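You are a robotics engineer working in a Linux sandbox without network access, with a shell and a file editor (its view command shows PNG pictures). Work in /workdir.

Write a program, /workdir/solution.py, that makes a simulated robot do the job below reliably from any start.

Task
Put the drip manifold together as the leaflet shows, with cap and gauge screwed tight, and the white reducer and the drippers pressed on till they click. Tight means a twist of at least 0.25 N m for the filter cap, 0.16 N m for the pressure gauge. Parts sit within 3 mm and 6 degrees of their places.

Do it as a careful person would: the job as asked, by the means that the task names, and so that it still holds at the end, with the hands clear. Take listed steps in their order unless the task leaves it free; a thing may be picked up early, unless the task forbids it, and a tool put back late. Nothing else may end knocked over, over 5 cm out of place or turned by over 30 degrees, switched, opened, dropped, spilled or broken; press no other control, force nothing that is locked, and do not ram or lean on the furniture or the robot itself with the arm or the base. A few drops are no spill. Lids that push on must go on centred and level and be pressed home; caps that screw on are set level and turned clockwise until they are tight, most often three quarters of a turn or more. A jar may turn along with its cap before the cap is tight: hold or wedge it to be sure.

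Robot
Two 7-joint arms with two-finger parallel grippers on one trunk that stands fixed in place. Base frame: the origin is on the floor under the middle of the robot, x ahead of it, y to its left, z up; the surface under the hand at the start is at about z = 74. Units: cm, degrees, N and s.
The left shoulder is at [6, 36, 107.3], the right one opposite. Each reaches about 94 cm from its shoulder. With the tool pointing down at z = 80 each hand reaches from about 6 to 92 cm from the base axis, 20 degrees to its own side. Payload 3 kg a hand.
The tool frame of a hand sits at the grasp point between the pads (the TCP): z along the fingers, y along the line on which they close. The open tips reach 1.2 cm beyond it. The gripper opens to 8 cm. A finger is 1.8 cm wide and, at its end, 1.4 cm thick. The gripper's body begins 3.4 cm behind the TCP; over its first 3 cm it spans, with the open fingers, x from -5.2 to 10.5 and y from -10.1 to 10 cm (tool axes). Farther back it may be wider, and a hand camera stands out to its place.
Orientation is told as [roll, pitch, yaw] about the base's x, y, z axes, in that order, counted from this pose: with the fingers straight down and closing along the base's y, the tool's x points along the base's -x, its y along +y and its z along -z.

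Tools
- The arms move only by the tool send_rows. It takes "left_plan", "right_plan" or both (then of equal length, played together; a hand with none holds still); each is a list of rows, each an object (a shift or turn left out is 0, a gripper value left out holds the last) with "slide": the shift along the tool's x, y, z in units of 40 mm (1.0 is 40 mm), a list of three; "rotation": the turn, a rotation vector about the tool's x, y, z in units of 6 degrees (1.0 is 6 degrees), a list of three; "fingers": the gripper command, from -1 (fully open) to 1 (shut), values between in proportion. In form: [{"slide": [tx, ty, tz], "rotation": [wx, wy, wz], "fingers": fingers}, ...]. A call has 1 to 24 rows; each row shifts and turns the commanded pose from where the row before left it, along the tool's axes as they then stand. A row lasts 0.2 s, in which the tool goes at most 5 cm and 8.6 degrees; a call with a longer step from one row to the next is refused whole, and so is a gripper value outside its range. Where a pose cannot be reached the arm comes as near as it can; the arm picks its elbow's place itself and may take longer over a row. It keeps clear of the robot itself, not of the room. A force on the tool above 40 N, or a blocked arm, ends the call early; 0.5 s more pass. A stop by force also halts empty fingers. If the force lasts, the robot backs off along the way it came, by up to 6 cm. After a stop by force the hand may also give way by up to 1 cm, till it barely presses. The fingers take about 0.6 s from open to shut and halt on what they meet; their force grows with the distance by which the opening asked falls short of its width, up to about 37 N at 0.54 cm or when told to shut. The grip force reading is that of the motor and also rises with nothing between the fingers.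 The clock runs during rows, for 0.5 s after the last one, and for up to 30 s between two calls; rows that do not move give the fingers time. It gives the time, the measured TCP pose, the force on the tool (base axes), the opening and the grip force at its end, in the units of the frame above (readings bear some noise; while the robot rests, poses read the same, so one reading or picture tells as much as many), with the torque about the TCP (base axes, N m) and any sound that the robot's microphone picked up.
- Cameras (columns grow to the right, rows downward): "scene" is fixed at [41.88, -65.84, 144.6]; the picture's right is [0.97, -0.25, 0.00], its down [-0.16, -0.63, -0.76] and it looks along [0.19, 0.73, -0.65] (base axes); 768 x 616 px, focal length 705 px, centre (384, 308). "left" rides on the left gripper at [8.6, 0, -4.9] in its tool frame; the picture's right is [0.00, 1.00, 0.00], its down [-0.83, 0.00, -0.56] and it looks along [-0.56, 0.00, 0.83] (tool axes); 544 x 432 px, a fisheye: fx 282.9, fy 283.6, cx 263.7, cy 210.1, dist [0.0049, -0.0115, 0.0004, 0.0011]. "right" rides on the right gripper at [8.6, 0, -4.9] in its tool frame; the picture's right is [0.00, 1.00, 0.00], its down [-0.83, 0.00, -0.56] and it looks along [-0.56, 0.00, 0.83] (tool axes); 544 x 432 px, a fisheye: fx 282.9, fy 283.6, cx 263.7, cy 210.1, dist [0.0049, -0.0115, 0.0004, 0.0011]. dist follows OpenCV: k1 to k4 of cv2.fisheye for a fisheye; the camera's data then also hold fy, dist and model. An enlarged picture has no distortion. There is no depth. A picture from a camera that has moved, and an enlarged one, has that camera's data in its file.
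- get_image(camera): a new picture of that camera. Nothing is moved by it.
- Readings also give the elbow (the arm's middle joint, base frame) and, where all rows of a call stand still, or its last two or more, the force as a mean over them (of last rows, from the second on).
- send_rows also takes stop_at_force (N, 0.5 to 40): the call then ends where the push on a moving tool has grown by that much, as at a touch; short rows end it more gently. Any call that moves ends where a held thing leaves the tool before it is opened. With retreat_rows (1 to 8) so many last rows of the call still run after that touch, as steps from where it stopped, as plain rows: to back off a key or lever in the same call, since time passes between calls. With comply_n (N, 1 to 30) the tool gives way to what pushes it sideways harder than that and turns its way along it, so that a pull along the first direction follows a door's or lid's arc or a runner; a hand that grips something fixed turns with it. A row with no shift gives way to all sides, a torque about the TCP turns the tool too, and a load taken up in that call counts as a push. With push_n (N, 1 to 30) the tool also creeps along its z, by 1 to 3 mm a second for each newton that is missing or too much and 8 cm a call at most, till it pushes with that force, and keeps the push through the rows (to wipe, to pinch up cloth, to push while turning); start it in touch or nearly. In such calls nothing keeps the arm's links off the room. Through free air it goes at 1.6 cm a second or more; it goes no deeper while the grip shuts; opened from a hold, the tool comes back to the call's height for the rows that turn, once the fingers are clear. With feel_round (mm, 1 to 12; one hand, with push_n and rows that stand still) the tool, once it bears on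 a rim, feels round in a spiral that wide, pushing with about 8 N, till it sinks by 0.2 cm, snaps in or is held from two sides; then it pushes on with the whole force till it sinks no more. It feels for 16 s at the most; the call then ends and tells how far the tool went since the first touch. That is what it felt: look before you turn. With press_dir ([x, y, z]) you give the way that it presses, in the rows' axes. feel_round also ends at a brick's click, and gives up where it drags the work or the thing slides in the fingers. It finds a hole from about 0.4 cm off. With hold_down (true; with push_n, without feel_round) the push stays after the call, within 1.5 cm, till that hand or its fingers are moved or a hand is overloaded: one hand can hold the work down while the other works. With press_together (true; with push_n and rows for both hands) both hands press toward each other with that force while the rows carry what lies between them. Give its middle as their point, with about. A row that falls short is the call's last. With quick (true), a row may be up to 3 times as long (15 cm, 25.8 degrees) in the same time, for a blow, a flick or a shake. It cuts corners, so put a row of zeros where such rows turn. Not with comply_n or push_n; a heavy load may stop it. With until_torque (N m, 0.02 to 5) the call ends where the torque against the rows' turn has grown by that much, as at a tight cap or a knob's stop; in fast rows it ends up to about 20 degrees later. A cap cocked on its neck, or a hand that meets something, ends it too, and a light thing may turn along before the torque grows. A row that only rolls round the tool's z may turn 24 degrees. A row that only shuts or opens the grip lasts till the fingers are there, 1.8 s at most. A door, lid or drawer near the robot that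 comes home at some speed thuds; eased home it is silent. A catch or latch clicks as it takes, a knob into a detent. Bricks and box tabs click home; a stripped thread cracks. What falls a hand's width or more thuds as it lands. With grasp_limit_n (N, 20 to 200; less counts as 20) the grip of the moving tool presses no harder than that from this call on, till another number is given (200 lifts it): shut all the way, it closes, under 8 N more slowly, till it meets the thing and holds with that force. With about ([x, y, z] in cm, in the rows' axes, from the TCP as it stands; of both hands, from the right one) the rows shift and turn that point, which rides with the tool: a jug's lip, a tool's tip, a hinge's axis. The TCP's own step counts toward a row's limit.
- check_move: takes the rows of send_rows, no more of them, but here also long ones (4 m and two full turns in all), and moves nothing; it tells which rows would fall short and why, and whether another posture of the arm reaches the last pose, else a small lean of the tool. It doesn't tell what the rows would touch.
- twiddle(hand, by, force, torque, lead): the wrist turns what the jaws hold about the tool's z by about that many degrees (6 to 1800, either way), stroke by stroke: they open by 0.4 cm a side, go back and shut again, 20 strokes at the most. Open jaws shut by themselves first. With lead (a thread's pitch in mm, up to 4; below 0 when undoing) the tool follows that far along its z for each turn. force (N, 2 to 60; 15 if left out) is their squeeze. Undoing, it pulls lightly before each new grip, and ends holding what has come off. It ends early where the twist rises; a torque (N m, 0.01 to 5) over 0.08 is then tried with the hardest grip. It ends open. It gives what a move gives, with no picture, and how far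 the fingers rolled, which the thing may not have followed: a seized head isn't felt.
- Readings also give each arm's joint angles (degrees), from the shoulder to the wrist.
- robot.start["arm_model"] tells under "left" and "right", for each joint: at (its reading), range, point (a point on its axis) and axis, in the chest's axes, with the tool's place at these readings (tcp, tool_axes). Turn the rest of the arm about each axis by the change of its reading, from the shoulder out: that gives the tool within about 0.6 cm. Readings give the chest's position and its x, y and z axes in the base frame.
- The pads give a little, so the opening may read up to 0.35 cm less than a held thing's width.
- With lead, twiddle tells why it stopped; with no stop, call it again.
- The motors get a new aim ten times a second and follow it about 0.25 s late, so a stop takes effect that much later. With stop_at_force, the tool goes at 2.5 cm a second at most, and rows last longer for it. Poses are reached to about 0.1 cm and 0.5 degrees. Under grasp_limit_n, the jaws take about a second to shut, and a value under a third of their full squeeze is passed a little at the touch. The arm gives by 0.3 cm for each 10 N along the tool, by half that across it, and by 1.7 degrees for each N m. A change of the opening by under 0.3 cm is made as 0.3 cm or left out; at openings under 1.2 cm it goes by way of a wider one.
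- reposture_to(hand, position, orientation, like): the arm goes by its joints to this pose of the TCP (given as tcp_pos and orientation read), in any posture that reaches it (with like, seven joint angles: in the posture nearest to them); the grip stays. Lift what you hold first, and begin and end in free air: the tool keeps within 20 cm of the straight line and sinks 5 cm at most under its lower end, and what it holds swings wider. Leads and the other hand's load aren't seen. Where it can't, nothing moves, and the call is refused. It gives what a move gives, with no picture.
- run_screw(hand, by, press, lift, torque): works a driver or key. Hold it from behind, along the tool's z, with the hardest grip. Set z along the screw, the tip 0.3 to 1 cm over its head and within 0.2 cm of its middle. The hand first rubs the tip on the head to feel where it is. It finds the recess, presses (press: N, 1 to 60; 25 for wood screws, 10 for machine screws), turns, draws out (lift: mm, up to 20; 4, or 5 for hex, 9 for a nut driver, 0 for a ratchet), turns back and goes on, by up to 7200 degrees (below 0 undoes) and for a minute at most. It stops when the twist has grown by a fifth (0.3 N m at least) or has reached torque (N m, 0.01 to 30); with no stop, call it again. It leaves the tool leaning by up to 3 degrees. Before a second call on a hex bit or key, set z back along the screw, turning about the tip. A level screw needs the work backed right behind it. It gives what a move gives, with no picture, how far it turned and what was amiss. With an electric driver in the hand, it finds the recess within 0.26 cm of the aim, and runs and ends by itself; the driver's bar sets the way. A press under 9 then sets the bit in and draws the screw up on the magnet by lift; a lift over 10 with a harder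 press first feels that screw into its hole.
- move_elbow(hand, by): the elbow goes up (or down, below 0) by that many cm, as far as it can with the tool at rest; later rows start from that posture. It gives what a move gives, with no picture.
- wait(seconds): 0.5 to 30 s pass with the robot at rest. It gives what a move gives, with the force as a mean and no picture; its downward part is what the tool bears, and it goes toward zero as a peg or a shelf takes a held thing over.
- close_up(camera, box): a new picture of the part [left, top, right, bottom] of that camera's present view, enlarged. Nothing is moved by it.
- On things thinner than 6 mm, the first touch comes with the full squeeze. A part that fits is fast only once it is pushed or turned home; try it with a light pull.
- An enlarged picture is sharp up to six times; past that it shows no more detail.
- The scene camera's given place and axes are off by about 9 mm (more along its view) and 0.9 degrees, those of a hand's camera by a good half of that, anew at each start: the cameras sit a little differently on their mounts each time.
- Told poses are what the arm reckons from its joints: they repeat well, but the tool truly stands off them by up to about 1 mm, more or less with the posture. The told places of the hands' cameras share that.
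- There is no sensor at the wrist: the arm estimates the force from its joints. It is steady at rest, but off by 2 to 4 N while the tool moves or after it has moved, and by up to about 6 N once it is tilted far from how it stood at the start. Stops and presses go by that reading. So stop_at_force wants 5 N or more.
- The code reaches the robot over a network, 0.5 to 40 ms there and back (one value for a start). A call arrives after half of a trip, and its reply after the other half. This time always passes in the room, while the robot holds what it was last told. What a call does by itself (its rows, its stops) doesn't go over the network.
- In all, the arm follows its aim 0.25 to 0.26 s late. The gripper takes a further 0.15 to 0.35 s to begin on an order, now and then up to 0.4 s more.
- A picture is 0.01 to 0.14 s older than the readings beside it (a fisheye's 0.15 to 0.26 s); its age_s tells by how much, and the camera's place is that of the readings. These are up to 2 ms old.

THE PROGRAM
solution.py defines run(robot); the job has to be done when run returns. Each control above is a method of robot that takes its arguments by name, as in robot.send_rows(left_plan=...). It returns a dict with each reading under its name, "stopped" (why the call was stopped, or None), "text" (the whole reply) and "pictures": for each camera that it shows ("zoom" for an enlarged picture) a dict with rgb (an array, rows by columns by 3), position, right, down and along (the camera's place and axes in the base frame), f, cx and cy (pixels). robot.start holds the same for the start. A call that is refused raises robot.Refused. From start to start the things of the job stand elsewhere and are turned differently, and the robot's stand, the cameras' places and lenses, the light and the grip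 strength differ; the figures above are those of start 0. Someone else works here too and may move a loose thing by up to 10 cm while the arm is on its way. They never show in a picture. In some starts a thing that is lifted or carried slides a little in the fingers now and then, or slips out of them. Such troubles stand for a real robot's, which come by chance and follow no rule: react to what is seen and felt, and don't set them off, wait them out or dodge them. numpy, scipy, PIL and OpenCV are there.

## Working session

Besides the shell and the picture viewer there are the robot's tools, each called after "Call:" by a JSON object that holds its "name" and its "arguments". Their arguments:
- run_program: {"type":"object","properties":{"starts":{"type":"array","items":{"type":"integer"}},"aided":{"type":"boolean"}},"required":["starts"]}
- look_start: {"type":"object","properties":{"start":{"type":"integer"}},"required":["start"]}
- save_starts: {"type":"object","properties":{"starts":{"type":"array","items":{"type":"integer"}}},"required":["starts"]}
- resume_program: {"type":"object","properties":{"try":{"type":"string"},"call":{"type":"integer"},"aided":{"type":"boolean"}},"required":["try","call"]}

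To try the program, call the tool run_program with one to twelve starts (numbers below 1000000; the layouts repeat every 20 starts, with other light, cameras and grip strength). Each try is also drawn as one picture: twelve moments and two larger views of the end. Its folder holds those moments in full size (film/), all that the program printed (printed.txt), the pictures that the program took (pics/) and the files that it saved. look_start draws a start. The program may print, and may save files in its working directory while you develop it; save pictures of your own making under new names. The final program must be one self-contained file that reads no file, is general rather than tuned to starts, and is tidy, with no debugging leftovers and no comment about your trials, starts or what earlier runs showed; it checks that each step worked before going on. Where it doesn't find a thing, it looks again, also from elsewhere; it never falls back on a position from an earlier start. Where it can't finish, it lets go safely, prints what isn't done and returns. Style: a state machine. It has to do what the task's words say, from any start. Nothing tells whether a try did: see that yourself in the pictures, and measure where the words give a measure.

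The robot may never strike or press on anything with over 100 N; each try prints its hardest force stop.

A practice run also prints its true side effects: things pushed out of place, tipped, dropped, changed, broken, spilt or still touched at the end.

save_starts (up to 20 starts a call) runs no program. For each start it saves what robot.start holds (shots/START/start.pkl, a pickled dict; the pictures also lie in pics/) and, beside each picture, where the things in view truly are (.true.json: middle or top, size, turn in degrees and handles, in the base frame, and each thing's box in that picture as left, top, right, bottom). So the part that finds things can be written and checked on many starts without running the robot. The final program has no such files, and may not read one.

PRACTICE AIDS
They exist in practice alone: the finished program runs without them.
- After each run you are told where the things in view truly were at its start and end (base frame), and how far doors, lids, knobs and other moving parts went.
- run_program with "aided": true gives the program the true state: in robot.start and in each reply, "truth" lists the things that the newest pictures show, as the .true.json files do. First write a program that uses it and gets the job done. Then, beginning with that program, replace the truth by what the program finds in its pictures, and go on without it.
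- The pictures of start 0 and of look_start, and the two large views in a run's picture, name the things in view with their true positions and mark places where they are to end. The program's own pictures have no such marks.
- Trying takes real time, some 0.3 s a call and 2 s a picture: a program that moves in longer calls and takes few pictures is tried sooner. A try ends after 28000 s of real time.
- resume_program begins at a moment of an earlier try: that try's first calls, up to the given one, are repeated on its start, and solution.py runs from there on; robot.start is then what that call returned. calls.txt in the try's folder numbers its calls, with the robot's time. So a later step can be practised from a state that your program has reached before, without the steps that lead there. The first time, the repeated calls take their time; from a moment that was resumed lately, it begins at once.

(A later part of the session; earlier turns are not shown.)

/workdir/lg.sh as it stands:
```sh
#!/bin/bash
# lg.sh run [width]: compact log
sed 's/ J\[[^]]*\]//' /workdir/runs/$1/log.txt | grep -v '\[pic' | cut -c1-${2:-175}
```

Call:
{"name": "run_program", "arguments": {"starts": [105,115,107,110]}}

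```text
start 105: the program ran to its end; ended at 1490 s after 785 calls; force stops 0; side effects: none; picture: runs/026_start105/film.png
truly, at the start (base frame, cm): mesh filter middle [81.5, 36.7, 77.0], turned 148.0 degrees; rubber seal middle [68.0, 27.2, 76.2], turned -90.0 degrees; filter cap middle [57.2, 13.1, 75.9], turned -104.0 degrees; pressure gauge middle [70.2, -8.1, 75.6], turned -85.0 degrees; pressure reducer middle [81.8, 18.6, 75.5], turned -113.0 degrees; dripper middle [65.2, -2.4, 75.0], turned -10.0 degrees; dripper middle [51.9, -16.4, 75.0], turned -7.0 degrees; dripper middle [86.4, -12.3, 75.0], turned -175.0 degrees; dripper middle [60.1, 1.6, 75.0], turned 79.0 degrees; dripper middle [64.3, -21.5, 75.0], turned -124.0 degrees; dripper middle [82.3, -20.1, 75.0], turned 44.0 degrees
truly, at the end (base frame, cm): rubber seal middle [79.1, 7.1, 80.6], turned 125.0 degrees; filter cap middle [79.0, 7.0, 82.8], turned -43.0 degrees; pressure gauge middle [79.0, 0.8, 81.0], turned -43.0 degrees; pressure reducer middle [79.0, 13.0, 82.5], turned -70.0 degrees; dripper middle [76.8, -8.8, 80.6], turned 21.0 degrees; dripper middle [81.2, -4.6, 80.6], turned 33.0 degrees; dripper middle [76.8, -4.6, 80.6], turned 165.0 degrees; dripper middle [81.2, -13.0, 80.6], turned 32.0 degrees; dripper middle [81.2, -8.8, 80.6], turned 67.0 degrees; dripper middle [76.8, -13.0, 80.6], turned 23.0 degrees
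185 trouble in PICK: the fingers missed the seal
211 trouble in PICK: the seal slipped out of the fingers
279 trouble in BRING: the seal slipped out of the fingers
419 the cap resists with 0.39 N m
673 the gauge resists with 0.30 N m
712 trouble in PICK: the reducer slipped out of the fingers
804 trouble in HAND_OVER: the reducer slipped out of the fingers
927 trouble in HAND_OVER: the red dripper doesn't show to the other hand
954 trouble in HAND_OVER: the red dripper doesn't show to the other hand
980 trouble in HAND_OVER: the red dripper doesn't show to the other hand
1327 trouble in HAND_OVER: the yellow dripper doesn't show to the other hand
1490 The manifold is put together.
robot 1490 s, real 3751 s, cpu 198 s, 174 pics

start 115: the program ran to its end; ended at 1308 s after 645 calls; force stops 1, the hardest at 56 N; side effects: none; picture: runs/026_start115/film.png
truly, at the start (base frame, cm): mesh filter middle [81.3, 28.2, 77.0], turned 34.0 degrees; rubber seal middle [68.0, 22.2, 76.2], turned -90.0 degrees; filter cap middle [82.6, 17.2, 75.9], turned 15.0 degrees; pressure gauge middle [63.0, -1.8, 75.6], turned -130.0 degrees; pressure reducer middle [76.9, 37.7, 75.5], turned 140.0 degrees; dripper middle [77.6, -41.6, 75.0], turned -127.0 degrees; dripper middle [62.1, -8.7, 75.0], turned -12.0 degrees; dripper middle [93.6, -42.3, 75.0], turned 112.0 degrees; dripper middle [66.4, -19.4, 75.0], turned 57.0 degrees; dripper middle [68.9, -36.1, 75.0], turned -27.0 degrees; dripper middle [54.4, -37.4, 75.0], turned -153.0 degrees
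truly, at the end (base frame, cm): rubber seal middle [79.0, 2.1, 80.6], turned -57.0 degrees; filter cap middle [79.0, 2.0, 82.8], turned 32.0 degrees; pressure gauge middle [79.0, -4.2, 81.0], turned 8.0 degrees; pressure reducer middle [79.0, 8.0, 82.5], turned -146.0 degrees; dripper middle [76.8, -13.8, 80.6], turned -13.0 degrees; dripper middle [81.2, -9.6, 80.6], turned 42.0 degrees; dripper middle [76.8, -9.6, 80.6], turned 69.0 degrees; dripper middle [81.2, -18.0, 80.6], turned 15.0 degrees; dripper middle [76.8, -18.0, 80.6], turned 42.0 degrees; dripper middle [81.2, -13.8, 80.6], turned 112.0 degrees
108 trouble in PICK: the fingers missed the seal
306 the cap resists with 0.52 N m
447 the gauge resists with 0.21 N m
478 trouble in SET_DOWN: the reducer slipped out of the fingers
685 trouble in SET_DOWN: stopped in row 9 (right hand): the held thing left the tool; the commanded pose is now th
788 trouble in HAND_OVER: the hands met before the red dripper was between the fingers
1184 trouble in BRING: stopped in row 15 (right hand): the force on the tool passed its limit at 56 N (the readings
1308 The manifold is put together.
robot 1308 s, real 3226 s, cpu 165 s, 131 pics

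start 107: the program ran to its end; ended at 1258 s after 667 calls; force stops 1, the hardest at 40 N; side effects: none; picture: runs/026_start107/film.png
truly, at the start (base frame, cm): mesh filter middle [54.3, 2.7, 77.0], turned -126.0 degrees; rubber seal middle [58.0, 22.2, 76.2], turned -90.0 degrees; filter cap middle [86.4, 20.2, 75.9], turned 73.0 degrees; pressure gauge middle [68.3, 16.9, 75.6], turned -2.0 degrees; pressure reducer middle [41.7, 25.1, 75.5], turned -91.0 degrees; dripper middle [76.4, -4.9, 75.0], turned 86.0 degrees; dripper middle [45.5, -9.6, 75.0], turned -22.0 degrees; dripper middle [71.7, -38.6, 75.0], turned -22.0 degrees; dripper middle [58.2, -35.1, 75.0], turned -33.0 degrees; dripper middle [74.8, -24.3, 75.0], turned -90.0 degrees; dripper middle [67.9, -23.0, 75.0], turned 45.0 degrees
truly, at the end (base frame, cm): rubber seal middle [69.0, 2.1, 80.6], turned -152.0 degrees; filter cap middle [69.0, 2.0, 82.8], turned 131.0 degrees; pressure gauge middle [69.0, -4.2, 81.0], turned -84.0 degrees; pressure reducer middle [69.0, 8.0, 82.5], turned -40.0 degrees; dripper middle [66.8, -13.8, 80.6], turned 36.0 degrees; dripper middle [71.2, -9.6, 80.6], turned 67.0 degrees; dripper middle [71.2, -18.0, 80.6], turned -45.0 degrees; dripper middle [66.8, -9.6, 80.6], turned 51.0 degrees; dripper middle [71.2, -13.8, 80.6], turned -131.0 degrees; dripper middle [66.8, -18.0, 80.6], turned 41.0 degrees
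157 trouble in PICK: the fingers missed the seal
441 the cap resists with 0.51 N m
576 the gauge resists with 0.28 N m
997 trouble in HAND_OVER: the hands met before the yellow dripper was between the fingers
1034 trouble in HAND_OVER: the other hand missed the yellow dripper
1066 trouble in HAND_OVER: the other hand missed the yellow dripper
1258 The manifold is put together.
robot 1258 s, real 3204 s, cpu 87 s, 117 pics

start 110: the program ran to its end; ended at 1043 s after 566 calls; force stops 0; side effects: none; picture: runs/026_start110/film.png
truly, at the start (base frame, cm): mesh filter middle [58.3, 2.4, 77.0], turned 87.0 degrees; rubber seal middle [58.0, 37.2, 76.2], turned -90.0 degrees; filter cap middle [45.6, 33.7, 75.9], turned -139.0 degrees; pressure gauge middle [57.7, 21.1, 75.6], turned -39.0 degrees; pressure reducer middle [74.2, 40.6, 75.5], turned -111.0 degrees; dripper middle [49.8, 11.6, 75.0], turned 142.0 degrees; dripper middle [55.2, 10.5, 75.0], turned -5.0 degrees; dripper middle [76.2, 0.0, 75.0], turned 90.0 degrees; dripper middle [67.6, -27.3, 75.0], turned -117.0 degrees; dripper middle [73.4, -10.4, 75.0], turned 139.0 degrees; dripper middle [56.0, -29.4, 75.0], turned -155.0 degrees; leaflet middle [89.7, 13.1, 87.3], turned -88.0 degrees
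truly, at the end (base frame, cm): rubber seal middle [69.0, 17.0, 80.6], turned -145.0 degrees; filter cap middle [69.0, 17.0, 82.8], turned -71.0 degrees; pressure gauge middle [69.0, 10.8, 81.0], turned -76.0 degrees; pressure reducer middle [69.0, 23.0, 82.5], turned -172.0 degrees; dripper middle [71.2, 5.4, 80.6], turned 56.0 degrees; dripper middle [66.8, 1.2, 80.6], turned -34.0 degrees; dripper middle [66.8, 5.4, 80.6], turned 60.0 degrees; dripper middle [71.2, -3.0, 80.6], turned -46.0 degrees; dripper middle [66.8, -3.0, 80.6], turned 25.0 degrees; dripper middle [71.2, 1.2, 80.6], turned -25.0 degrees
154 trouble in PICK: the fingers missed the seal
175 trouble in PICK: the fingers missed the seal
342 the cap resists with 0.44 N m
473 the gauge resists with 0.27 N m
532 trouble in HAND_OVER: the reducer slipped out of the fingers
1044 The manifold is put together.
robot 1044 s, real 2605 s, cpu 102 s, 118 pics
```

```bash
cd /workdir; for s in 105 115 107 110; do echo "#### $s"; ./lg.sh 026_start$s 170 | awk '/== CHOOSE seal/{f=1} /== CHOOSE cap/{f=0} f' | grep -v found | grep -E 'PICK|strip|grip|feel|sharpen|PRINT|planned|HEARD|in hand ' ; done
```

```text
#### 105
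 169.3 sharpen 1.00 [0.   0.04 0.1 ] turn 0.0 [68.03 27.25 76.34] [-0.  0.  1.]
 169.3 planned seal SET_DOWN left c0.0 [68.03 27.25 77.14] y-0 t0 l0 w6.95 span4.95 
 169.3 == PICK seal
 172.3 sharpen 1.00 [ 0.05  0.03 -0.  ] turn 0.1 [68.08 27.28 76.34] [0. 0. 1.]
 176.1 feel L [68.1  27.29 77.01] y-0 t0 F[ 0.8 -0.2  1.2] M[0.06 0.15 0.11] w7.00 short 0.02 
 177.8 grip 0.0 L [68.1  27.29 77.02] y0 t0 F[0.6 0.  1.5] M[0.03 0.12 0.12] w4.92
 181.2 strip L [68.1  27.28 77.63] y0 t0 F[ 0.2  1.4 -1.2] M[-0.05  0.06  0.05] w4.90
 183.4 strip L [68.13 27.25 77.93] y0 t0 F[ 0.2 -0.1 -0.4] M[0.14 0.01 0.07] w0.85
 185.3 grip 7.0 L [68.13 27.26 77.93] y0 t0 F[ 0.2 -0.1 -0.5] M[0.12 0.   0.1 ] w6.90
 185.3 PRINT trouble in PICK: the fingers missed the seal
 193.8 sharpen 1.00 [0.02 0.   0.08] turn 0.0 [68.07 27.25 76.32] [-0. -0.  1.]
 193.8 planned seal SET_DOWN left c0.0 [68.07 27.25 77.12] y45 t0 l0 w6.95 span4.95 
 193.8 == PICK seal
 196.7 sharpen 1.00 [ 0.    0.04 -0.  ] turn 0.1 [68.07 27.29 76.31] [0. 0. 1.]
 200.4 feel L [68.05 27.32 77.04] y45 t0 F[-0.1 -0.2  2.2] M[0.07 0.15 0.06] w6.92 short 0.04 
 202.8 grip 0.0 L [68.05 27.31 77.03] y45 t0 F[0.4 0.5 0.6] M[0.04 0.04 0.09] w4.78
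 206.3 strip L [68.08 27.32 77.66] y45 t0 F[-0.4  0.3 -0.8] M[ 0.05 -0.06 -0.03] w4.75
 208.5 strip L [68.09 27.33 77.88] y45 t0 F[ 0.4 -1.2 -1. ] M[ 0.2   0.07 -0.07] w1.20
 210.7 PRINT trouble in PICK: the seal slipped out of the fingers
 211.4 grip 0.0 L [68.02 27.3  80.53] y45 t0 F[-0.6 -1.3 -1.9] M[ 0.18 -0.01 -0.03] w0.00
 238.4 sharpen 1.00 [ 0.   -0.    0.08] turn 0.0 [68.07 27.27 76.32] [-0. -0.  1.]
 238.4 planned seal SET_DOWN left c0.0 [68.07 27.27 77.12] y45 t0 l0 w6.95 span4.95 
 238.4 == PICK seal
 241.3 sharpen 1.00 [ 0.02  0.04 -0.  ] turn 0.1 [68.09 27.32 76.32] [0. 0. 1.]
 245.0 feel L [68.07 27.32 77.07] y45 t-0 F[-0.8 -0.5  1. ] M[ 0.1  -0.06  0.05] w6.95 short 0.06 
 247.0 grip 0.0 L [68.06 27.31 77.07] y45 t-0 F[-0.8 -0.5  0.9] M[ 0.11 -0.05  0.05] w4.80
 249.9 strip L [68.1  27.32 77.68] y45 t-0 F[ 1.2 -0.1 -0.3] M[0.06 0.18 0.04] w2.25
 257.1 feel L [49.92 23.91 75.36] y50 t-0 F[0.4 0.6 0.8] M[ 0.06  0.12 -0.05] w2.25 short 0.13 stopped in row 9 (left hand): the force on the tool changed by as much
 258.1 feel L [50.   24.   75.35] y50 t-0 F[-1.6 -0.6  2.8] M[ 0.1   0.01 -0.03] w2.25 short 0.09 
 259.9 grip 6.2 L [50.02 24.04 75.36] y50 t-0 F[ 0.4 -0.8 -0.3] M[ 0.16  0.16 -0.04] w6.15
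 265.3 sharpen 1.00 [0.   0.01 0.09] turn 0.0 [50.04 24.08 74.33] [-0. -0.  1.]
 265.3 planned seal BRING left c0.5 [50.03 26.23 75.25] y-0 t-0 l0 w1.60 span0.60 seat left t0 c0.5 n1
 265.3 == PICK seal
 268.9 grip 1.6 L [50.   26.25 78.75] y-0 t0 F[-0.5  0.8  0. ] M[-0.06 -0.06 -0.08] w1.55
 268.9 sharpen 1.00 [ 0.01  0.04 -0.02] turn 0.0 [50.05 24.12 74.31] [ 0. -0.  1.]
 272.6 feel L [50.04 26.29 75.3 ] y-0 t0 F[-0.1  0.8  0.5] M[-0.05  0.07  0.  ] w1.55 short 0.05 
 274.0 grip 0.0 L [50.04 26.28 75.31] y0 t0 F[ 0.1 -0.3  0.6] M[0.1  0.04 0.01] w0.62
   HEARD thud at 278.6
 278.6 PRINT trouble in BRING: the seal slipped out of the fingers
 279.3 grip 0.0 L [71.49 12.68 86.19] y26 t0 F[ 0.4  0.8 -0.7] M[ 0.    0.03 -0.04] w0.00
 309.3 sharpen 1.00 [ 0.02 -0.01  0.08] turn 0.0 [67.56 13.5  74.31] [0. 0. 1.]
 309.3 planned seal BRING left c0.5 [68.64 11.64 75.25] y-150 t-0 l0 w1.60 span0.60 seat left t0 c0.5 n1
 309.3 == PICK seal
 313.1 grip 1.6 L [68.6  11.62 78.72] y-150 t0 F[-1.   0.1 -0.2] M[ 0.05 -0.02 -0.02] w1.60
 313.1 sharpen 1.00 [0.02 0.01 0.04] turn 0.0 [67.58 13.51 74.35] [0. 0. 1.]
 316.9 feel L [68.64 11.67 75.34] y-150 t-0 F[-0.6 -0.5  0.7] M[0.25 0.05 0.09] w1.60 short 0.09 stopped in row 10 (left hand): the force on the tool changed by as muc
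 318.4 grip 0.0 L [68.63 11.67 75.35] y-150 t-0 F[-0.2  0.   0.8] M[0.14 0.09 0.09] w0.62
 328.5   in hand fits [np.float64(1.0), np.float64(1.0), np.float64(1.0), np.float64(1.0)]
 328.5 in hand 1.03 [-0.1   0.   -0.05] turn 0.9 [-0.09 -2.13  0.93] [-0.    0.02 -1.  ]
 331.9 feel L [77.5   8.6  85.39] y43 t-0 F[-0.2 -1.1  0.5] M[ 0.17 -0.06  0.02] w0.62 short 0.04 
 333.8 grip 1.6 L [77.5   8.58 85.4 ] y43 t-0 F[-0.2 -1.1  0.5] M[ 0.19 -0.05  0.01] w1.62
#### 115
  94.3 sharpen 1.00 [0.01 0.02 0.09] turn 0.0 [68.04 22.26 76.32] [-0.  0.  1.]
  94.3 planned seal SET_DOWN left c0.0 [68.04 22.26 77.12] y-0 t0 l0 w6.95 span4.95 
  94.3 == PICK seal
  97.2 sharpen 1.00 [-0.02 -0.   -0.05] turn 0.1 [68.02 22.26 76.28] [0. 0. 1.]
 100.9 feel L [68.02 22.24 77.07] y0 t-0 F[-0.5 -0.8  0.3] M[-0.01 -0.07  0.05] w7.00 short 0.05 
 103.2 grip 0.0 L [68.02 22.26 77.1 ] y0 t-0 F[-1.   0.3  2.3] M[-0.17 -0.1  -0.04] w4.91
 105.7 strip L [68.   22.24 77.72] y0 t0 F[-1.1 -0.6  0.3] M[-0.03 -0.08 -0.12] w0.00
 107.8 grip 7.0 L [68.01 22.24 77.73] y0 t0 F[-1.3 -0.7  0.3] M[-0.02 -0.11 -0.11] w6.95
 107.8 PRINT trouble in PICK: the fingers missed the seal
 116.3 sharpen 1.00 [-0.01  0.01  0.06] turn 0.0 [68.03 22.19 76.3 ] [-0. -0.  1.]
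 116.3 planned seal SET_DOWN left c0.0 [68.03 22.19 77.1 ] y45 t0 l0 w6.95 span4.95 
 116.3 == PICK seal
 119.2 sharpen 1.00 [-0.01  0.03 -0.03] turn 0.1 [68.02 22.22 76.27] [0. 0. 1.]
 122.9 feel L [67.99 22.27 77.03] y45 t0 F[-0.5 -0.6  0.8] M[ 0.08  0.03 -0.07] w7.00 short 0.06 
 125.9 grip 0.0 L [67.98 22.23 77.04] y45 t0 F[-0.9 -0.4  0.3] M[ 0.05 -0.03 -0.14] w4.79
 129.6 strip L [68.03 22.23 77.68] y45 t0 F[-0.2 -0.5  0.2] M[ 0.01  0.06 -0.19] w2.26
 136.6 feel L [53.01 21.02 75.37] y38 t0 F[-0.1 -1.1  2.1] M[ 0.07  0.12 -0.03] w2.26 short 0.11 
 138.5 grip 6.2 L [53.   21.02 75.37] y38 t0 F[ 0.1 -1.   0.9] M[ 0.06  0.1  -0.04] w6.16
 143.5 sharpen 1.00 [0.   0.02 0.06] turn 0.0 [53.03 21.   74.29] [-0. -0.  1.]
 143.5 planned seal BRING left c1.9 [53.03 23.15 75.25] y-0 t-0 l0 w1.60 span0.60 seat left t0 c1.9 n1
 143.5 == PICK seal
 147.0 grip 1.6 L [53.   23.16 78.76] y-0 t0 F[ 0.5 -0.3  0.8] M[-0.1   0.03 -0.09] w1.57
 147.0 sharpen 1.00 [-0.01  0.04 -0.02] turn 0.0 [53.02 21.04 74.27] [ 0. -0.  1.]
 150.8 feel L [53.02 23.21 75.29] y0 t0 F[-1.1 -0.1  1.9] M[-0.06 -0.11 -0.03] w1.57 short 0.05 
 152.1 grip 0.0 L [53.03 23.19 75.25] y0 t-0 F[-0.2  0.7  0.4] M[-0.15  0.   -0.05] w0.62
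 157.9   in hand fits [np.float64(0.98), np.float64(0.98), np.float64(0.98), np.float64(0.98)]
 157.9 in hand 1.01 [-0.11  0.02 -0.01] turn 0.9 [-0.09 -2.13  0.98] [ 0.    0.01 -1.  ]
 161.3 feel L [77.65  3.66 85.32] y40 t-0 F[ 1.  -0.8  1.6] M[-0.06  0.23 -0.03] w0.62 short 0.03 
 163.2 grip 1.6 L [77.65  3.65 85.33] y40 t-0 F[ 1.  -0.8  1.6] M[-0.05  0.22 -0.03] w1.63
#### 107
 143.6 sharpen 1.00 [-0.02  0.03  0.08] turn 0.0 [57.98 22.17 76.32] [-0.  0.  1.]
 143.6 planned seal SET_DOWN left c0.0 [57.98 22.17 77.12] y-0 t0 l0 w6.95 span4.95 
 143.6 == PICK seal
 146.6 sharpen 1.00 [ 0.    0.   -0.04] turn 0.1 [57.98 22.17 76.28] [0. 0. 1.]
 150.3 feel L [58.01 22.19 77.04] y-0 t-0 F[-0.3 -1.3  2.3] M[ 0.25 -0.06  0.17] w6.89 short 0.04 
 152.6 grip 0.0 L [58.01 22.19 77.04] y-0 t-0 F[-0.4 -1.4  2.3] M[ 0.25 -0.07  0.14] w4.93
 155.1 strip L [57.99 22.15 77.72] y-0 t0 F[-0.3  0.   0.9] M[ 0.02 -0.1  -0.13] w0.88
 157.1 grip 7.0 L [58.   22.18 77.75] y-0 t0 F[-0.6  0.5  0.7] M[-0.02 -0.2  -0.12] w6.91
 157.1 PRINT trouble in PICK: the fingers missed the seal
 165.7 sharpen 1.00 [-0.    0.01  0.06] turn 0.0 [58.07 22.21 76.3 ] [-0. -0.  1.]
 165.7 planned seal SET_DOWN left c0.0 [58.07 22.21 77.1 ] y45 t0 l0 w6.95 span4.95 
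 165.7 == PICK seal
 168.5 sharpen 1.00 [-0.04  0.01 -0.03] turn 0.1 [58.04 22.22 76.27] [0. 0. 1.]
 172.2 feel L [58.05 22.25 77.02] y45 t-0 F[-0.8  0.5 -0.4] M[ 0.1  -0.18  0.09] w6.89 short 0.03 
 174.3 grip 0.0 L [58.01 22.23 77.01] y45 t0 F[0.4 0.5 0.4] M[ 0.04 -0.02 -0.05] w4.77
 176.4 strip L [58.06 22.18 77.69] y45 t0 F[ 0.9  0.6 -0.2] M[ 0.04  0.02 -0.14] w2.45
 183.7 feel L [52.92  0.01 75.39] y28 t-0 F[0.1 0.  1.1] M[-0.06  0.02  0.06] w2.27 short 0.13 stopped in row 8 (left hand): the force on the tool changed by as much
 184.6 feel L [53.01  0.03 75.43] y28 t0 F[-2.  -1.4  4. ] M[ 0.12 -0.04  0.  ] w2.27 short 0.16 
 186.7 grip 6.2 L [53.02  0.06 75.43] y28 t0 F[-0.5 -0.5  1.2] M[ 0.08 -0.03 -0.02] w6.16
 192.1 sharpen 1.00 [-0.01  0.01  0.08] turn 0.0 [53.02  0.04 74.31] [-0.  0.  1.]
 192.1 planned seal BRING left c0.0 [53.02  2.19 75.25] y0 t-0 l-0 w1.60 span0.60 seat left t0 c0.0 n1
 192.1 == PICK seal
 195.7 grip 1.6 L [53.06  2.26 78.77] y0 t0 F[-1.  -0.1  0.2] M[ 0.11 -0.1   0.09] w2.36
 195.7 sharpen 1.00 [-0.01  0.03 -0.03] turn 0.1 [53.01  0.07 74.27] [0. 0. 1.]
 199.4 feel L [52.98  2.19 75.25] y0 t-0 F[0.5 0.7 0.2] M[-0.17 -0.13  0.22] w1.57 short 0.04 
 201.4 grip 0.0 L [53.05  2.25 75.3 ] y-0 t0 F[0.2 0.2 0.1] M[-0.01  0.07 -0.03] w0.61
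 206.9   in hand fits [np.float64(1.0), np.float64(1.0), np.float64(1.0), np.float64(1.0)]
 206.9 in hand 1.03 [-0.14  0.07  0.07] turn 0.5 [-0.1  -2.11  1.1 ] [ 0.01 -0.   -1.  ]
 210.2 feel L [70.49  3.5  85.45] y-44 t0 F[ 0.2 -0.6  1.2] M[ 0.17 -0.01  0.04] w0.61 short 0.08 
 211.8 grip 1.6 L [70.49  3.51 85.45] y-44 t0 F[ 0.2 -0.6  1.2] M[0.16 0.   0.05] w1.60
#### 110
 141.5 sharpen 1.00 [0.01 0.01 0.06] turn 0.0 [57.94 37.27 76.3 ] [-0. -0.  1.]
 141.5 planned seal SET_DOWN left c0.0 [57.94 37.27 77.1 ] y-0 t0 l0 w6.95 span4.95 
 141.5 == PICK seal
 144.3 sharpen 1.00 [-0.   -0.08 -0.04] turn 0.1 [57.94 37.19 76.26] [ 0. -0.  1.]
 148.0 feel L [58.01 37.23 77.04] y0 t-0 F[0.4 1.6 2.9] M[-0.11 -0.03  0.1 ] w6.98 short 0.09 
 149.7 grip 0.0 L [58.01 37.22 77.06] y0 t-0 F[0.1 1.4 3. ] M[-0.1  -0.04  0.1 ] w4.88
 152.2 strip L [58.01 37.24 77.71] y0 t-0 F[0.1 0.7 2.4] M[-0.02 -0.06 -0.12] w0.01
 154.2 grip 7.0 L [58.01 37.24 77.71] y0 t-0 F[0.1 0.9 2.4] M[-0.04 -0.07 -0.13] w7.00
 154.2 PRINT trouble in PICK: the fingers missed the seal
 161.8 sharpen 1.00 [-0.01 -0.    0.06] turn 0.0 [57.94 37.28 76.3 ] [-0. -0.  1.]
 161.8 planned seal SET_DOWN left c0.0 [57.94 37.28 77.1 ] y45 t0 l0 w6.95 span4.95 
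 161.8 == PICK seal
 164.5 sharpen 1.00 [ 0.03 -0.04 -0.06] turn 0.1 [57.97 37.24 76.24] [0. 0. 1.]
 168.2 feel L [57.96 37.26 77.09] y45 t-0 F[-0.7  1.5  2.8] M[-0.2  0.   0.1] w7.00 short 0.07 
 169.9 grip 0.0 L [57.97 37.26 77.1 ] y45 t-0 F[-1.7  2.3  4.5] M[-0.19  0.01  0.06] w4.75
 172.5 strip L [57.98 37.19 77.7 ] y45 t-0 F[-0.8  1.9  1.1] M[-0.17 -0.02 -0.09] w0.00
 174.6 grip 7.0 L [57.98 37.18 77.7 ] y45 t-0 F[-0.9  2.   0.9] M[-0.2  -0.03 -0.07] w6.94
 174.6 PRINT trouble in PICK: the fingers missed the seal
 184.9 sharpen 1.00 [ 0.   -0.02  0.09] turn 0.0 [58.06 37.16 76.33] [-0.  0.  1.]
 184.9 planned seal SET_DOWN left c0.0 [58.06 37.16 77.13] y-150 t0 l0 w6.95 span4.95 
 184.9 == PICK seal
 188.4 sharpen 1.00 [-0.02  0.   -0.08] turn 0.1 [58.04 37.16 76.25] [-0. -0.  1.]
 192.1 feel L [58.03 37.22 77.05] y-150 t0 F[-0.8  1.   1.4] M[ 0.09 -0.2   0.14] w6.97 short 0.06 
 194.3 grip 0.0 L [58.02 37.21 77.  ] y-150 t0 F[-0.6  1.5  1.1] M[ 0.   -0.16  0.01] w4.92
 197.5 strip L [58.01 37.14 77.68] y-150 t0 F[-0.6  0.7  1.2] M[ 0.14 -0.12  0.02] w2.29
 204.7 feel L [44.   21.08 75.38] y-145 t0 F[1.  2.  5.5] M[-0.08  0.26  0.25] w2.30 short 0.12 
 206.5 grip 6.2 L [44.   21.08 75.37] y-145 t0 F[1.6 1.2 2.5] M[-0.11  0.21  0.25] w6.20
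 216.3 sharpen 1.00 [-0.01  0.01  0.05] turn 0.0 [44.   21.09 74.29] [-0. -0.  1.]
 216.3 planned seal BRING left c0.0 [42.92 22.95 75.25] y30 t-0 l0 w1.60 span0.60 seat left t0 c0.0 n1
 216.3 == PICK seal
 219.9 grip 1.6 L [42.87 22.98 78.75] y30 t0 F[1.4 0.7 2.5] M[-0.06  0.01 -0.01] w1.64
 219.9 sharpen 1.00 [ 0.01 -0.01 -0.05] turn 0.1 [44.   21.08 74.24] [ 0. -0.  1.]
 223.6 feel L [42.97 22.89 75.24] y30 t-0 F[0.3 1.4 3.7] M[-0.25 -0.22  0.08] w1.64 short 0.07 
 225.1 grip 0.0 L [42.97 22.89 75.25] y30 t-0 F[0.7 1.4 3.6] M[-0.25 -0.18  0.07] w0.62
 231.0   in hand fits [np.float64(0.98), np.float64(1.0), np.float64(0.98), np.float64(0.98), np.float64(1.0)]
 231.0 in hand 1.01 [-0.02 -0.04  0.02] turn 0.4 [-0.01 -2.12  1.03] [-0.01 -0.   -1.  ]
 234.3 feel L [70.07 18.85 85.29] y-32 t-0 F[0.6 1.9 1.2] M[-0.14 -0.09  0.1 ] w0.62 short 0.04 
 236.2 grip 1.6 L [70.07 18.85 85.3 ] y-32 t-0 F[0.5 2.1 1.1] M[-0.16 -0.1   0.11] w1.63
```

```bash
cd /workdir && ls exp runs | head -150; grep -l -i seal exp/*.py
```

```text
exp:
e1.py
e2.py
e3.py
e4.py
e5.py
e6.py
e7.py
hook.py
q1.py
r1.py
tools.py

runs:
002_start1
003_start3
004_start14
005_start14
006_start0
006_start19
006_start3
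007_start0
007_start1
007_start2
007_start3
007_start4
007_start5
007_start6
007_start7
007_start8
007_start9
008_start10
008_start11
008_start12
008_start13
008_start14
008_start15
008_start16
008_start17
008_start18
008_start19
009_start10
010_start10
011_start10
012_start10
012_start16
012_start17
013_start10
013_start17
014_start17
015_start10
016_start10
016_start17
017_start10
017_start17
018_start10
018_start17
019_start10
019_start16
019_start17
020_start10
020_start16
020_start17
021_start11
022_start2
023_start2
024_start6
025_start0
025_start15
025_start5
025_start6
026_start105
026_start107
026_start110
026_start115
exp/e2.py
exp/e4.py
exp/e5.py
```

```bash
cd /workdir && for r in runs/02[2345]*; do echo "## $r"; [ -f $r/log.txt ] && sed 's/ J\[[^]]*\]//' $r/log.txt | grep -B2 -A1 strip | cut -c1-150; done | head -120
```

```text
## runs/022_start2
## runs/023_start2
## runs/024_start6
 108.1 feel L [62.98 32.3  76.99] y0 t-0 F[-1.8  0.  -0.2] M[ 0.01 -0.32  0.03] w6.96 short 0.03 
 110.4 grip 0.0 L [62.98 32.3  76.99] y0 t-0 F[-2.   0.1 -0.4] M[-0.02 -0.33  0.  ] w4.92
 113.0 strip L [63.04 32.32 77.71] y-0 t-0 F[-1.5 -1.3  1.1] M[-0.02 -0.19  0.1 ] w2.29
 115.1 move L [62.93 32.29 80.52] y0 t0 F[-0.8 -1.8  0.1] M[ 0.15 -0.16 -0.04] w2.29  
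## runs/025_start0
## runs/025_start15
## runs/025_start5
  74.9 feel L [68.02 27.23 77.  ] y0 t-0 F[ 0.1 -0.4 -0.4] M[ 0.07  0.15 -0.06] w6.89 short 0.06 
  76.6 grip 0.0 L [68.02 27.23 77.01] y0 t-0 F[ 0.2 -0.3 -0.4] M[ 0.07  0.16 -0.06] w4.88
  79.6 strip L [68.03 27.22 77.7 ] y0 t-0 F[ 0.  -1.3 -0.6] M[ 0.18  0.21 -0.05] w2.31
  81.7 move L [67.99 27.23 80.5 ] y0 t-0 F[ 1.1 -1.7  0.5] M[ 0.26  0.05 -0.07] w2.31  
## runs/025_start6
```

```bash
cd /workdir && cat exp/e4.py exp/e5.py; for r in runs/01[2-9]* runs/020*; do echo "## $r"; head -c 1200 $r/printed.txt; done | cut -c1-200 | head -150
```

```text
def run(robot):
    rig = Rig(robot); L, R = rig.hands
    try: go(rig, L, R)
    finally: dump()
RING = Shape([Piece(lathe([(2.475, -.225), (2.475, .225)]), 'red')])
def inhand(rig, L):
    v = rig.zoom(L, L.pose(corners((-3, -3, -1), (3, 3, 3))))
    sy = (L.width + .03) / 4.95
    pl = lambda x, v: L.mount.local((RING.points * (1, sy, 1)) @ spin((x[3], x[4], 0)).T + x[:3])
    f = fit(RING, pl, (0, 0, 1.05, 0, 0), (.3, .1, .2, 10, 10), [v], (.5, .4, .3, .2, .1, .05))
    print('inhand', L.width, f.x, round(f.support, 2)); return f.x
def onneck(rig, L, H, z, tag):
    v = rig.zoom(L, H + corners((-3, -3, 6), (3, 3, 10.5)), [Cylinder(Frame(H), 1.2, 8, 10)])
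    pl = lambda x, v: v.camera.local((RING.points * (1, x[5], 1)) @ spin((x[3], x[4], 0)).T + x[:3] + H)
    fs = [fit(RING, pl, (0, 0, k, 0, 0, min(1, L.width / 4.95)), (.3, .3, .3, 10, 10, .05), [v], (.5, .4, .3, .2, .1, .05)) for k in z]
    f = max(fs, key=lambda f: f.support)
    print(tag, L.pose.p - H, L.width, LAST['left_gripper_force'], 'ring', f.x, round(f.support, 2)); return f.x
def go(rig, L, R):
    load_cal(rig)
    T = {t['name']: t['centre'] for t in rig.robot.start['truth']}
    F, S = T['mesh filter'][:2], T['rubber seal'][:2]
    H = L.manifold((0, HOUSING_Y, 0)); H[2] = 74
    rig.move(R, R.park)
    sz = lambda: scene_zoom(rig, H + (0, 0, 8), 3.5)
    rig.move(L, at(*F, 90)); rig.grip(L, 5)
    rig.move(L, at(*F, 80.0), rest=2)
    r = rig.grip(L, 0, grasp_limit_n=20)
    rig.move(L, at(*F, 92), at(H[0], H[1], 89.5), rest=2); rig.move(L, at(H[0], H[1], 89))
    r = rig.move(L, at(H[0], H[1], 84.1), step=0.5, rest=2, stop_at_force=6)
    rig.grip(L, 6.0)
    rig.move(L, at(H[0], H[1], 92), at(*S, 90), at(*S, 79)); rig.move(L, at(*S, 77.02), rest=2)
    rig.grip(L, 0, grasp_limit_n=20)
    d = 77.66 - L.pose.p[2]
    r = rig.send({L: [{'slide': [0, 0, -d / 8]}] * 2 + [{}] * 4}); rig.wait(0.5); say(L, 'lift')
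    rig.move(L, at(*S, 88), at(H[0], H[1], 88), step=2.5, rest=2)
    x = inhand(rig, L)
    X, Y = H[0] + x[0], H[1] - x[1]
    rig.move(L, at(X, Y, 84.0 + 0.225 + x[2] + 0.03), step=0.7, rest=2); onneck(rig, L, H, [10.25], 'top')
    rig.grip(L, 3.2); onneck(rig, L, H, [10.25], '3.2')
    rig.move(L, at(X, Y, 83.7), step=0.5); onneck(rig, L, H, [10.25], 'lowered'); sz()
    rig.grip(L, 4.1); onneck(rig, L, H, [10, 9.2, 8.3], '4.1')
    rig.move(L, at(X, Y, 82.5), step=0.4); rig.wait(2); x = onneck(rig, L, H, [9.2, 8.3], 'neck'); sz()
    rig.grip(L, 5.3); rig.wait(0.5); onneck(rig, L, H, [8.3, 7.5, 6.7], 'open'); sz()
    rig.move(L, at(X, Y, 88)); onneck(rig, L, H, [8.3, 7.5, 6.7], 'up')
def run(robot):
    rig = Rig(robot); L, R = rig.hands
    try: go(rig, L, R)
    finally: dump()
RING = Shape([Piece(lathe([(2.475, -.22), (2.475, .22)]), 'red')])
def brief(tag, r): print(tag, 't', r['time'], r['left_tcp_pos'], 'w', r['left_grip_width'], r['left_gripper_force'], (r['stopped'] or '')[28:70], r.get('heard', ''))
def ringfit(rig, L, c, zs, sz, tag, screens=()):
    v = rig.zoom(L, c + corners((-3.5, -3.5, -2), (3.5, 3.5, 2)), screens)
    pl = lambda x, v: v.camera.local(RING.points @ spin((x[3], x[4], 0)).T + x[:3] + c)
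    fs = [fit(RING, pl, (0, 0, k, 0, 0), (.5, .5, sz, sz * 30, sz * 30), [v], (.8, .6, .4, .3, .2, .1, .05)) for k in zs]
    f = max(fs, key=lambda f: f.support)
    print(tag, 'ring', f.x, round(f.support, 2)); return c + f.x[:3]
def go(rig, L, R):
    load_cal(rig)
    T = {t['name']: t['centre'] for t in rig.robot.start['truth']}
    F, S = T['mesh filter'][:2], T['rubber seal'][:2]
    H = L.manifold((0, HOUSING_Y, 0)); H[2] = 74
    rig.move(R, R.park)
    sz = lambda: scene_zoom(rig, H + (0, 0, 8), 3.5)
    rig.move(L, at(*F, 90)); rig.grip(L, 5)
    rig.move(L, at(*F, 80.0), rest=2)
    r = rig.grip(L, 0, grasp_limit_n=20)
    rig.move(L, at(*F, 92), at(H[0], H[1], 89.5), rest=2); rig.move(L, at(H[0], H[1], 89))
    r = rig.move(L, at(H[0], H[1], 84.1), step=0.5, rest=2, stop_at_force=6)
    rig.grip(L, 6.0)
    rig.move(L, at(H[0], H[1], 92), at(*S, 90), at(*S, 79)); rig.move(L, at(*S, 76.1), rest=2)
    brief('grip', rig.grip(L, 4.86))
    P = (S[0] - 6.2, S[1])
    way = [at(*S, 77.2), at(*S, 78.2), at(S[0] - 2.5, S[1], 78.2), at(S[0] - 5, S[1], 78), at(*P, 77.3), at(*P, 76), at(*P, 75.35)]
    for k in range(4):
        r = rig.send({L: rows_along(L.order, way)}); brief('hop', r)
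        if not r['stopped']: break
        near = int(np.argmin([np.linalg.norm(w.p - L.pose.p) for w in way])); way = way[min(near + (L.pose.p[2] > 77.9), len(way) - 1):]
    rig.grip(L, 6.0); rig.move(L, at(*P, 82), rest=2); rig.grip(L, 1.3)
    c = ringfit(rig, L, np.array([*P, 74.22]), [0], 0.01, 'table')
    rig.move(L, at(c[0], c[1] + 2.1, 76.5)); rig.move(L, at(c[0], c[1] + 2.1, 75.24), step=0.4, rest=2)
    brief('wall', rig.grip(L, 0, grasp_limit_n=20))
    brief('lift', rig.move(L, at(c[0], c[1] + 2.1, 88), at(H[0], H[1] + 2.1, 88), step=2.5, rest=2))
    c = ringfit(rig, L, L.pose((0, -2.1, 1)), [0], 0.1, 'in hand')
    d = L.pose.p - c
    goal = at(*(H + (0, 0, 10.35) + d)); goal.p[2] = max(goal.p[2], 85.3)
    rig.move(L, goal, step=0.7, rest=2); print(L.pose.p - goal.p)
    ringfit(rig, L, H + (0, 0, 10.35), [0], 0.1, 'above'); sz()
    rig.grip(L, 1.6); rig.wait(0.5); sz()
    rig.move(L, at(H[0], H[1], 89)); rig.grip(L, 6)
    ringfit(rig, L, H, [6.65, 7.5, 8.3], 0.3, 'end', [Cylinder(Frame(H), 1.2, 8, 10)])
## runs/012_start10
grip t 12.2 [58.0, 37.19, 77.02] [0.0, 0.1, -0.1] F [-1.3, 1.4, -1.4] M [-0.17, -0.16, -0.01] w 4.94 19.2 
  lifted t 14.2 [57.98, 37.23, 77.79] [0.0, -0.2, -0.1] F [-1.0, 0.1, -2.4] M [-0.04, -0.13, -0.06] w 2.34 14.3 
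  carried t 18.0 [58.01, 37.18, 79.01] [0.0, -0.2, -0.1] F [0.5, 0.8, 1.1] M [-0.15, 0.06, -0.05] w 2.29 17.1 
grip t 26.4 [58.01, 37.19, 77.1] [-0.4, 0.2, -0.1] F [3.1, 1.3, 1.3] M [-0.17, 0.33, -0.03] w 4.91 18.1 
  lifted t 27.8 [58.04, 37.24, 77.6] [0.0, -0.2, -0.1] F [2.6, 0.4, 1.6] M [-0.08, 0.27, -0.01] w 2.39 9.9 {'stopped': 'stopped in row 5 (left hand): the force on the tool passed its limit at 40 N (th
## runs/012_start16
grip t 13.4 [57.96, 37.14, 76.98] [0.0, 0.0, 0.0] F [-0.5, -0.5, 0.6] M [-0.09, 0.0, 0.0] w 4.92 20.2 
  lifted t 15.3 [58.04, 37.21, 77.86] [0.1, 0.0, 0.0] F [-0.2, -1.0, -0.6] M [0.05, -0.12, -0.09] w 2.31 13.3 
  carried t 19.1 [58.04, 37.15, 79.07] [-0.3, -0.1, 0.0] F [-0.1, -0.6, -0.3] M [0.09, 0.0, 0.07] w 2.24 18.8 
grip t 27.9 [57.96, 37.16, 77.15] [-0.1, -0.5, 0.0] F [-1.1, -1.2, -0.1] M [0.15, -0.17, 0.0] w 4.75 18.8 
  lifted t 29.6 [57.99, 37.25, 77.95] [0.2, 0.1, 0.0] F [-0.3, -1.0, 0.4] M [0.21, -0.03, 0.03] w 2.23 0.2 {'stopped': 'stopped in row 6 (left hand): the held thing left the tool; the commanded pose i
## runs/012_start17
grip t 14.0 [58.0, 37.15, 77.07] [0.2, 0.1, -0.5] F [-0.4, 2.3, 4.0] M [-0.17, 0.14, 0.06] w 4.91 21.8 
  lifted t 16.1 [57.99, 37.25, 77.78] [0.0, -0.1, 0.2] F [-1.3, -0.8, 2.8] M [0.03, 0.08, -0.01] w 2.4 8.8 
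  carried t 19.9 [57.99, 37.19, 79.02] [-0.1, 0.2, -0.2] F [-2.4, 0.1, 0.5] M [-0.04, -0.17, 0.11] w 2.25 18.1 
grip t 28.4 [57.98, 37.2, 77.12] [0.0, 0.2, -0.2] F [-0.8, -0.6, 1.3] M [0.08, -0.04, 0.0] w 4.77 21.0 
  lifted t 30.4 [58.0, 37.23, 77.99] [0.1, 0.1, 0.2] F [-0.9, 0.3, 0.4] M [0.02, 0.14, -0.06] w 1.34 0.1 {'stopped': 'stopped in row 7 (left hand): the held thing left the tool; the commanded pose is 
## runs/013_start10
grip 4.7 t 11.8 [58.0, 37.19, 77.02] [0.0, 0.1, -0.4] F [-0.2, 1.8, -1.1] M [-0.16, -0.06, 0.04] w 4.97 6.1 
  lifted t 13.6 [58.0, 37.21, 77.77] [0.0, 0.0, 0.1] F [-0.4, 0.8, -2.4] M [-0.09, -0.04, 0.04] w 4.71 0.0 {'stopped': 'stopped in row 7 (left hand): the held thing left the tool; the commanded pose i
## runs/013_start17
grip 4.7 t 12.7 [57.98, 37.15, 77.04] [0.0, -0.1, -0.4] F [-0.1, 1.9, 1.4] M [-0.08, 0.14, 0.04] w 4.95 12.7 
  lifted t 13.8 [57.99, 37.15, 77.54] [-0.3, 0.3, 0.1] F [1.0, 1.1, -1.9] M [-0.01, 0.26, 0.02] w 4.65 0.6 {'stopped': 'stopped in row 4 (left hand): the held thing left the tool; the commanded pose i
## runs/014_start17
grip 0 z 76.99 w 4.87 23.1  
  lifted z 77.65 w 2.45 9.4 stopped in row 6 (left hand): the held thing left the tool; the comman 
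  wait z 77.66 w 2.29 18.8  
grip 4.0 z 76.95 w 4.93 21.1  
  lifted z 77.66 w 4.04 0.9  
  wait z 77.66 w 4.04 0.8  
  open 4.32 z 77.7 w 4.33 0.0  
  open 4.64 z 77.7 w 4.64 0.0  
grip 3.5 z 76.93 w 4.9 18.8  
  lifted z 77.66 w 3.45 1.6 stopped in row 7 (left hand): the held thing left the tool; the comman 
  wait z 77.65 w 3.45 1.6  
## runs/015_start10
park [0.   0.01 0.01] [0. 0. 0.] 
a [ 0.01 -0.1   0.03] [0.1 0.1 0.1] 
b [-0.01 -0.09  0.02] [0.  0.  0.1] 
grip [-0.01 -0.09  0.03] [0.  0.  0.1] 
c [-0.08 -0.04  0.04] [-0.   0.1  0.1] 
wait [-0.08 -0.05  0.04] [0.  0.  0.1] 
d [-0.04 -0.06  0.02] [-0.   0.   0.1] 
e [-0.06 -0.05  0.04] [-0.   0.   0.1] 
f [ 0.   -0.04  0.02] [-0.   0.   0.1] 
lifted t 30.6 [57.96, 37.13, 77.53] [0.0, 0.0, 0.1] F [-0.4, 2.3, -2.7] M [-0.41, -0.05, -0.11] w 4.19 1.2 {'stopped': 'stopped in row 8 (left hand): the held thing left the tool; the commanded pose i
g [-0.02 -0.11 -0.01] [-0.   0.   0.1] 
hover t 36.8 [68.98, 16.91, 86.99] [0.0, 0.0, 0.1] F [0.3, 1.2, -2.6] M [-0.21, 0.07, -0.08] w 4.13 0.0 
h [-0.01 -0.1  -0.06] [-0.   0.   0.1] 
i [-0.04 -0.14 -0.1 ] [-0.2 -0.2 -0.1] 
j [-0.09 -0.13 -0.03] [-0.2 -0.2 -0.1] 
k [ 0.   -0.09 -0.03] [-0.2 -0.1  0.3] 
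down t 60.5 [68.95, 16.91, 84.02] [-0.1, 0.2, 90.3] F [-0.6, 0.5, -0.6] M [-0.03, -0.04, -0.1] w 4.97 22.6 {'stopped': "stopped in row 14 (left hand): the force on the tool changed by as much as was a
stroke t 65.3 [69.11, 16.97, 83.87] [-## runs/016_start10
grip [57.98, 37.1, 76.9] w 4.94 18.4  
lift [57.99, 37.14, 77.7] w 2.39 10.7  
wait [57.98, 37.14, 77.71] w 2.29 17.2  
up [50.94, 34.26, 75.99] w 2.29 17.7  
down [51.02, 34.21, 75.41] w 2.29 17.8  
4.3 [51.01, 34.21, 75.41] w 4.34 0.7  
wait [51.02, 34.21, 75.41] w 4.32 0.1  
lift [51.02, 34.24, 76.08] w 4.29 0.2  
carry [51.03, 34.22, 76.96] w 4.29 0.1  
down [51.03, 34.21, 75.69] w 4.29 0.3  
open [51.01, 34.2, 75.7] w 6.01 0.1  
4.3 [51.02, 34.2, 75.71] w 4.29 0.0  
wait [51.02, 34.2, 75.71] w 4.29 0.1  
shut [51.02, 34.2, 75.71] w 0.0 14.3  
wait [51.02, 34.2, 75.71] w 0.0 15.5  
carry [69.05, 17.02, 87.52] w 0.0 15.2  
down [68.97, 17.01, 85.24] w 0.0 14.9  
open [68.97, 17.02, 85.24] w 5.33 0.1  
## runs/016_start17
grip [57.98, 37.17, 76.95] w 4.92 21.4  
lift [58.04, 37.09, 77.64] w 2.68 4.2 stopped in row 6 (left hand): the force on the tool passed its limit a 
wait [58.02, 37.12, 77.7] w 2.29 18.7  
up [50.99, 34.23, 75.94] w 2.29 18.4  
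down [50.99, 34.25, 75.34] w 2.3 18.5  
4.3 [50.98, 34.23, 75.23] w 4.31 0.7  
wait [50.98, 34.24, 75.23] w 4.33 1.3  
lift [51.01, 34.25, 76.05] w 4.3 0.0  
carry [50.91, 34.19, 76.99] w 4.3 0.1  
down [51.02, 34.24, 75.68] w 4.29 0.1  
open [51.02, 34.23, 75.69] w 6.0 0.1  
4.3 [51.02, 34.24, 75.69] w 4.2 0.1  
wait [51.02, 34.24, 75.69] w 4.2 0.0  
shut [51.02, 34.24, 75.7] w 0.0 0.1  
wait [51.02, 34.24, 75.7] w 0.0 0.2  
carry [69.02, 16.99, 87.53] w 0.0 0.0  
down [69.03, 17.0, 85.23] w 0.0 0.1  
open [69.03, 17.0, 85.25] w 5.31 0.1  
## runs/017_start10
76.95 0.8 76.96  77.78 w 2.31 0.0 stopped in row 5 (left hand): the held thing left the tool; the commanded pose i 
77.05 0.8 77.09  77.85 w 2.37 11.2 stopped in row 5 (left hand): the held thing left the tool; the commanded pose i 
77.05 0.25 77.09  77.8 w 2.29 18.4  
76.95 0.1 76.95  77.09 w 4.76 22.9 stopped in row 3 (left hand): the force on the tool passed its limit at 40 N (th 
77.12 0.25 77.11  77.89 w 2.26 18.1  
77.0 0.4 77.01  77.84 w 2.26 17.7  
carry 88.03 w 2.26 16.9  
down 85.52 w 2.26 17.8  
open 85.52 w 5.25 0.0  
## runs/017_start17
76.95 0.8 76.97  77.76 w 2.39 0.1 stopped in row 5 (left hand): the held thing left the tool; the commanded pose i 
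77.05 0.8 77.05  77.09 w 4.39 19.7  
77.05 0.25 76.99  77.04 w 4.39 20.4  
76.95 0.1 76.99  77.08 w 4.39 20.5  
77.12 0.25 77.06  77.15 w 4.39 20.4  
77.0 0.4 76.96  76.99 w 4.39 19.5  
carry 81.67 w 3.88 0.0 stopped in row 4 (left hand): the held thing left the tool; the commanded pose i 
down 84.83 w 0.0 29.5 stopped in row 24 (left hand): the force on the tool passed its limit at 41 N (t 
open 84.93 w 4.81 0.1  
## runs/018_start10
grip 76.1 4.85 t 9.7 z 76.04 w 4.99 3.5 [-0.04  0.   -0.26  1.36  0.23] 0.87 
  lift t 10.8 z 76.66 w 4.84 0.8 [-0.17  0.    0.13  0.88 -0.67] 0.99 : the held thing left the tool; 
  wait t 12.4 z 76.65 w 4.97 4.7 [-0.05 -0.    0.36  1.06  0.2 ] 0.93 
  wait t 17.0 z 76.65 w 4.97 4.2 [-0.04 -0.    0.35  1.12  0.25] 0.95 
grip 76.5 4.85 t 22.1 z 76.5 w 4.99 3.3 [-0.18  0.    0.28  0.02  0.14] 0.9 
  lift t 24.4 z 77.71 w 4.86 0.9 [-0.21  0.02  0.89 -0.28 -0.12] 1.0 
  wait t 26.0 z 77.71 w 4.84 0.1 [-0.04  0.01  1.37  0.02  1.08] 1.0 
  wait t 30.6 z 77.7 w 4.84 0.0 [ 0.01  0.01  1.32 -0.01  1.43] 1.0 
grip 76.1 4.75 t 35.3 z 76.07 w 4.94 4.6 [-0.23  0.   -0.21 -2.34  0.28] 0.92 
  lift t 36.5 z 76.85 w 4.76 1.2 [-0.25  0.01  0.19 -1.47  0.26] 0.97 : the held thing left the tool; 
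  wait t 38.1 z 76.86 w 4.97 5.5 [-0.23  0.01  0.6  -1.    0.36] 0.98 
  wait t 42.8 z 76.86 w 4.99 6.2 [-0.22  0.02  0.59 -0.99  0.42] 0.95 
grip 76.1 4.85 t 48.1 z 76.1 w 4.97 2.8 [-0.28  0.01 -0.1   0.98  0.05] 0.93 
  lift t 49.5 z 77.14 w 4.86 1.1 [-0.26  0.01  0.32  1.61  0.31] 1.0 : the held thing left the tool; 
  shut t 50.9 z 77.12 w 4.81 23.4 [-0.17  0.    0.84  0.07  1.14] 0.98 
  wait t 52.5 z## runs/018_start17
grip 76.1 4.85 t 10.9 z 76.12 w 4.93 4.9 [-0.06 -0.01 -0.12 -0.75  0.16] 0.91 
  lift t 11.8 z 76.61 w 4.83 1.5 [-0.07 -0.    0.15 -0.19  0.22] 0.99 : the held thing left the tool; 
  wait t 13.4 z 76.57 w 4.96 5.9 [-0.02 -0.    0.31  0.03  0.39] 0.95 
  wait t 18.0 z 76.57 w 4.96 5.5 [-0.02 -0.01  0.3   0.03  0.44] 0.92 
grip 76.5 4.85 t 22.9 z 76.51 w 4.94 4.2 [ 0.03 -0.    0.24 -0.41  0.57] 0.96 
  lift t 24.1 z 77.25 w 4.86 0.5 [-0.05  0.    0.57 -0.27 -0.13] 0.99 : the held thing left the tool; 
  wait t 25.6 z 77.25 w 4.88 1.7 [-0.01  0.    0.99 -0.25  0.32] 0.97 
  wait t 30.2 z 77.25 w 4.96 4.6 [ 0.01  0.    0.98 -0.2   0.43] 0.96 
grip 76.1 4.75 t 35.1 z 76.01 w 4.96 7.9 [-0.08  0.   -0.28  1.31  0.44] 0.93 
  lift t 37.8 z 77.73 w 3.81 1.2 [-0.09  0.01  1.2  -0.32 -0.16] 0.99 : the held thing left the tool; 
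  wait t 39.3 z 77.73 w 4.75 0.1 [ 0.21  0.04  1.28 -0.25  1.97] 1.0 
  wait t 43.9 z 77.73 w 4.75 0.0 [ 0.21  0.03  1.28 -0.23  1.97] 1.0 
grip 76.1 4.85 t 49.2 z 76.09 w 4.96 4.5 [-0.07 -0.   -0.11  0.01  0.4 ] 0.93 
  lift t 51.6 z 77.71 w 4.87 1.2 [-0.08  0.    0.53 -0.28  0.42] 1.0 
  shut t 52.6 z 77.71 w 3.38 0.2 [1.03 0.06 0.63 1.49 6.42] 0.48 : the held thing## runs/019_start10
lift t 31.2 [58.0, 37.22, 77.74] [0.0, -0.1, -0.1] F [0.1, 0.3, -2.9] M [-0.2, -0.05, -0.12] w 2.31 16.9 
inhand 2.31 [0.03 0.   1.19 0.21 0.53] 1.0
top [ 0.02 -0.05 11.42] 2.31 16.7 ring [ 0.01 -0.05 10.23 -1.98  0.3   0.48] 0.98
3.2 [ 0.01 -0.05 11.43] 3.2 0.0 ring [-0.15 -0.   10.27 36.43  3.05  0.66] 0.37
lowered [-0.   -0.06  9.8 ] 3.25 1.4 ring [ 0.15 -0.09 10.25 11.25  4.24  0.6 ] 0.1
4.1 [-0.    0.03  9.71] 4.06 0.0 ring [-0.02  0.24  9.05 15.09  3.6   0.81] 0.13
```

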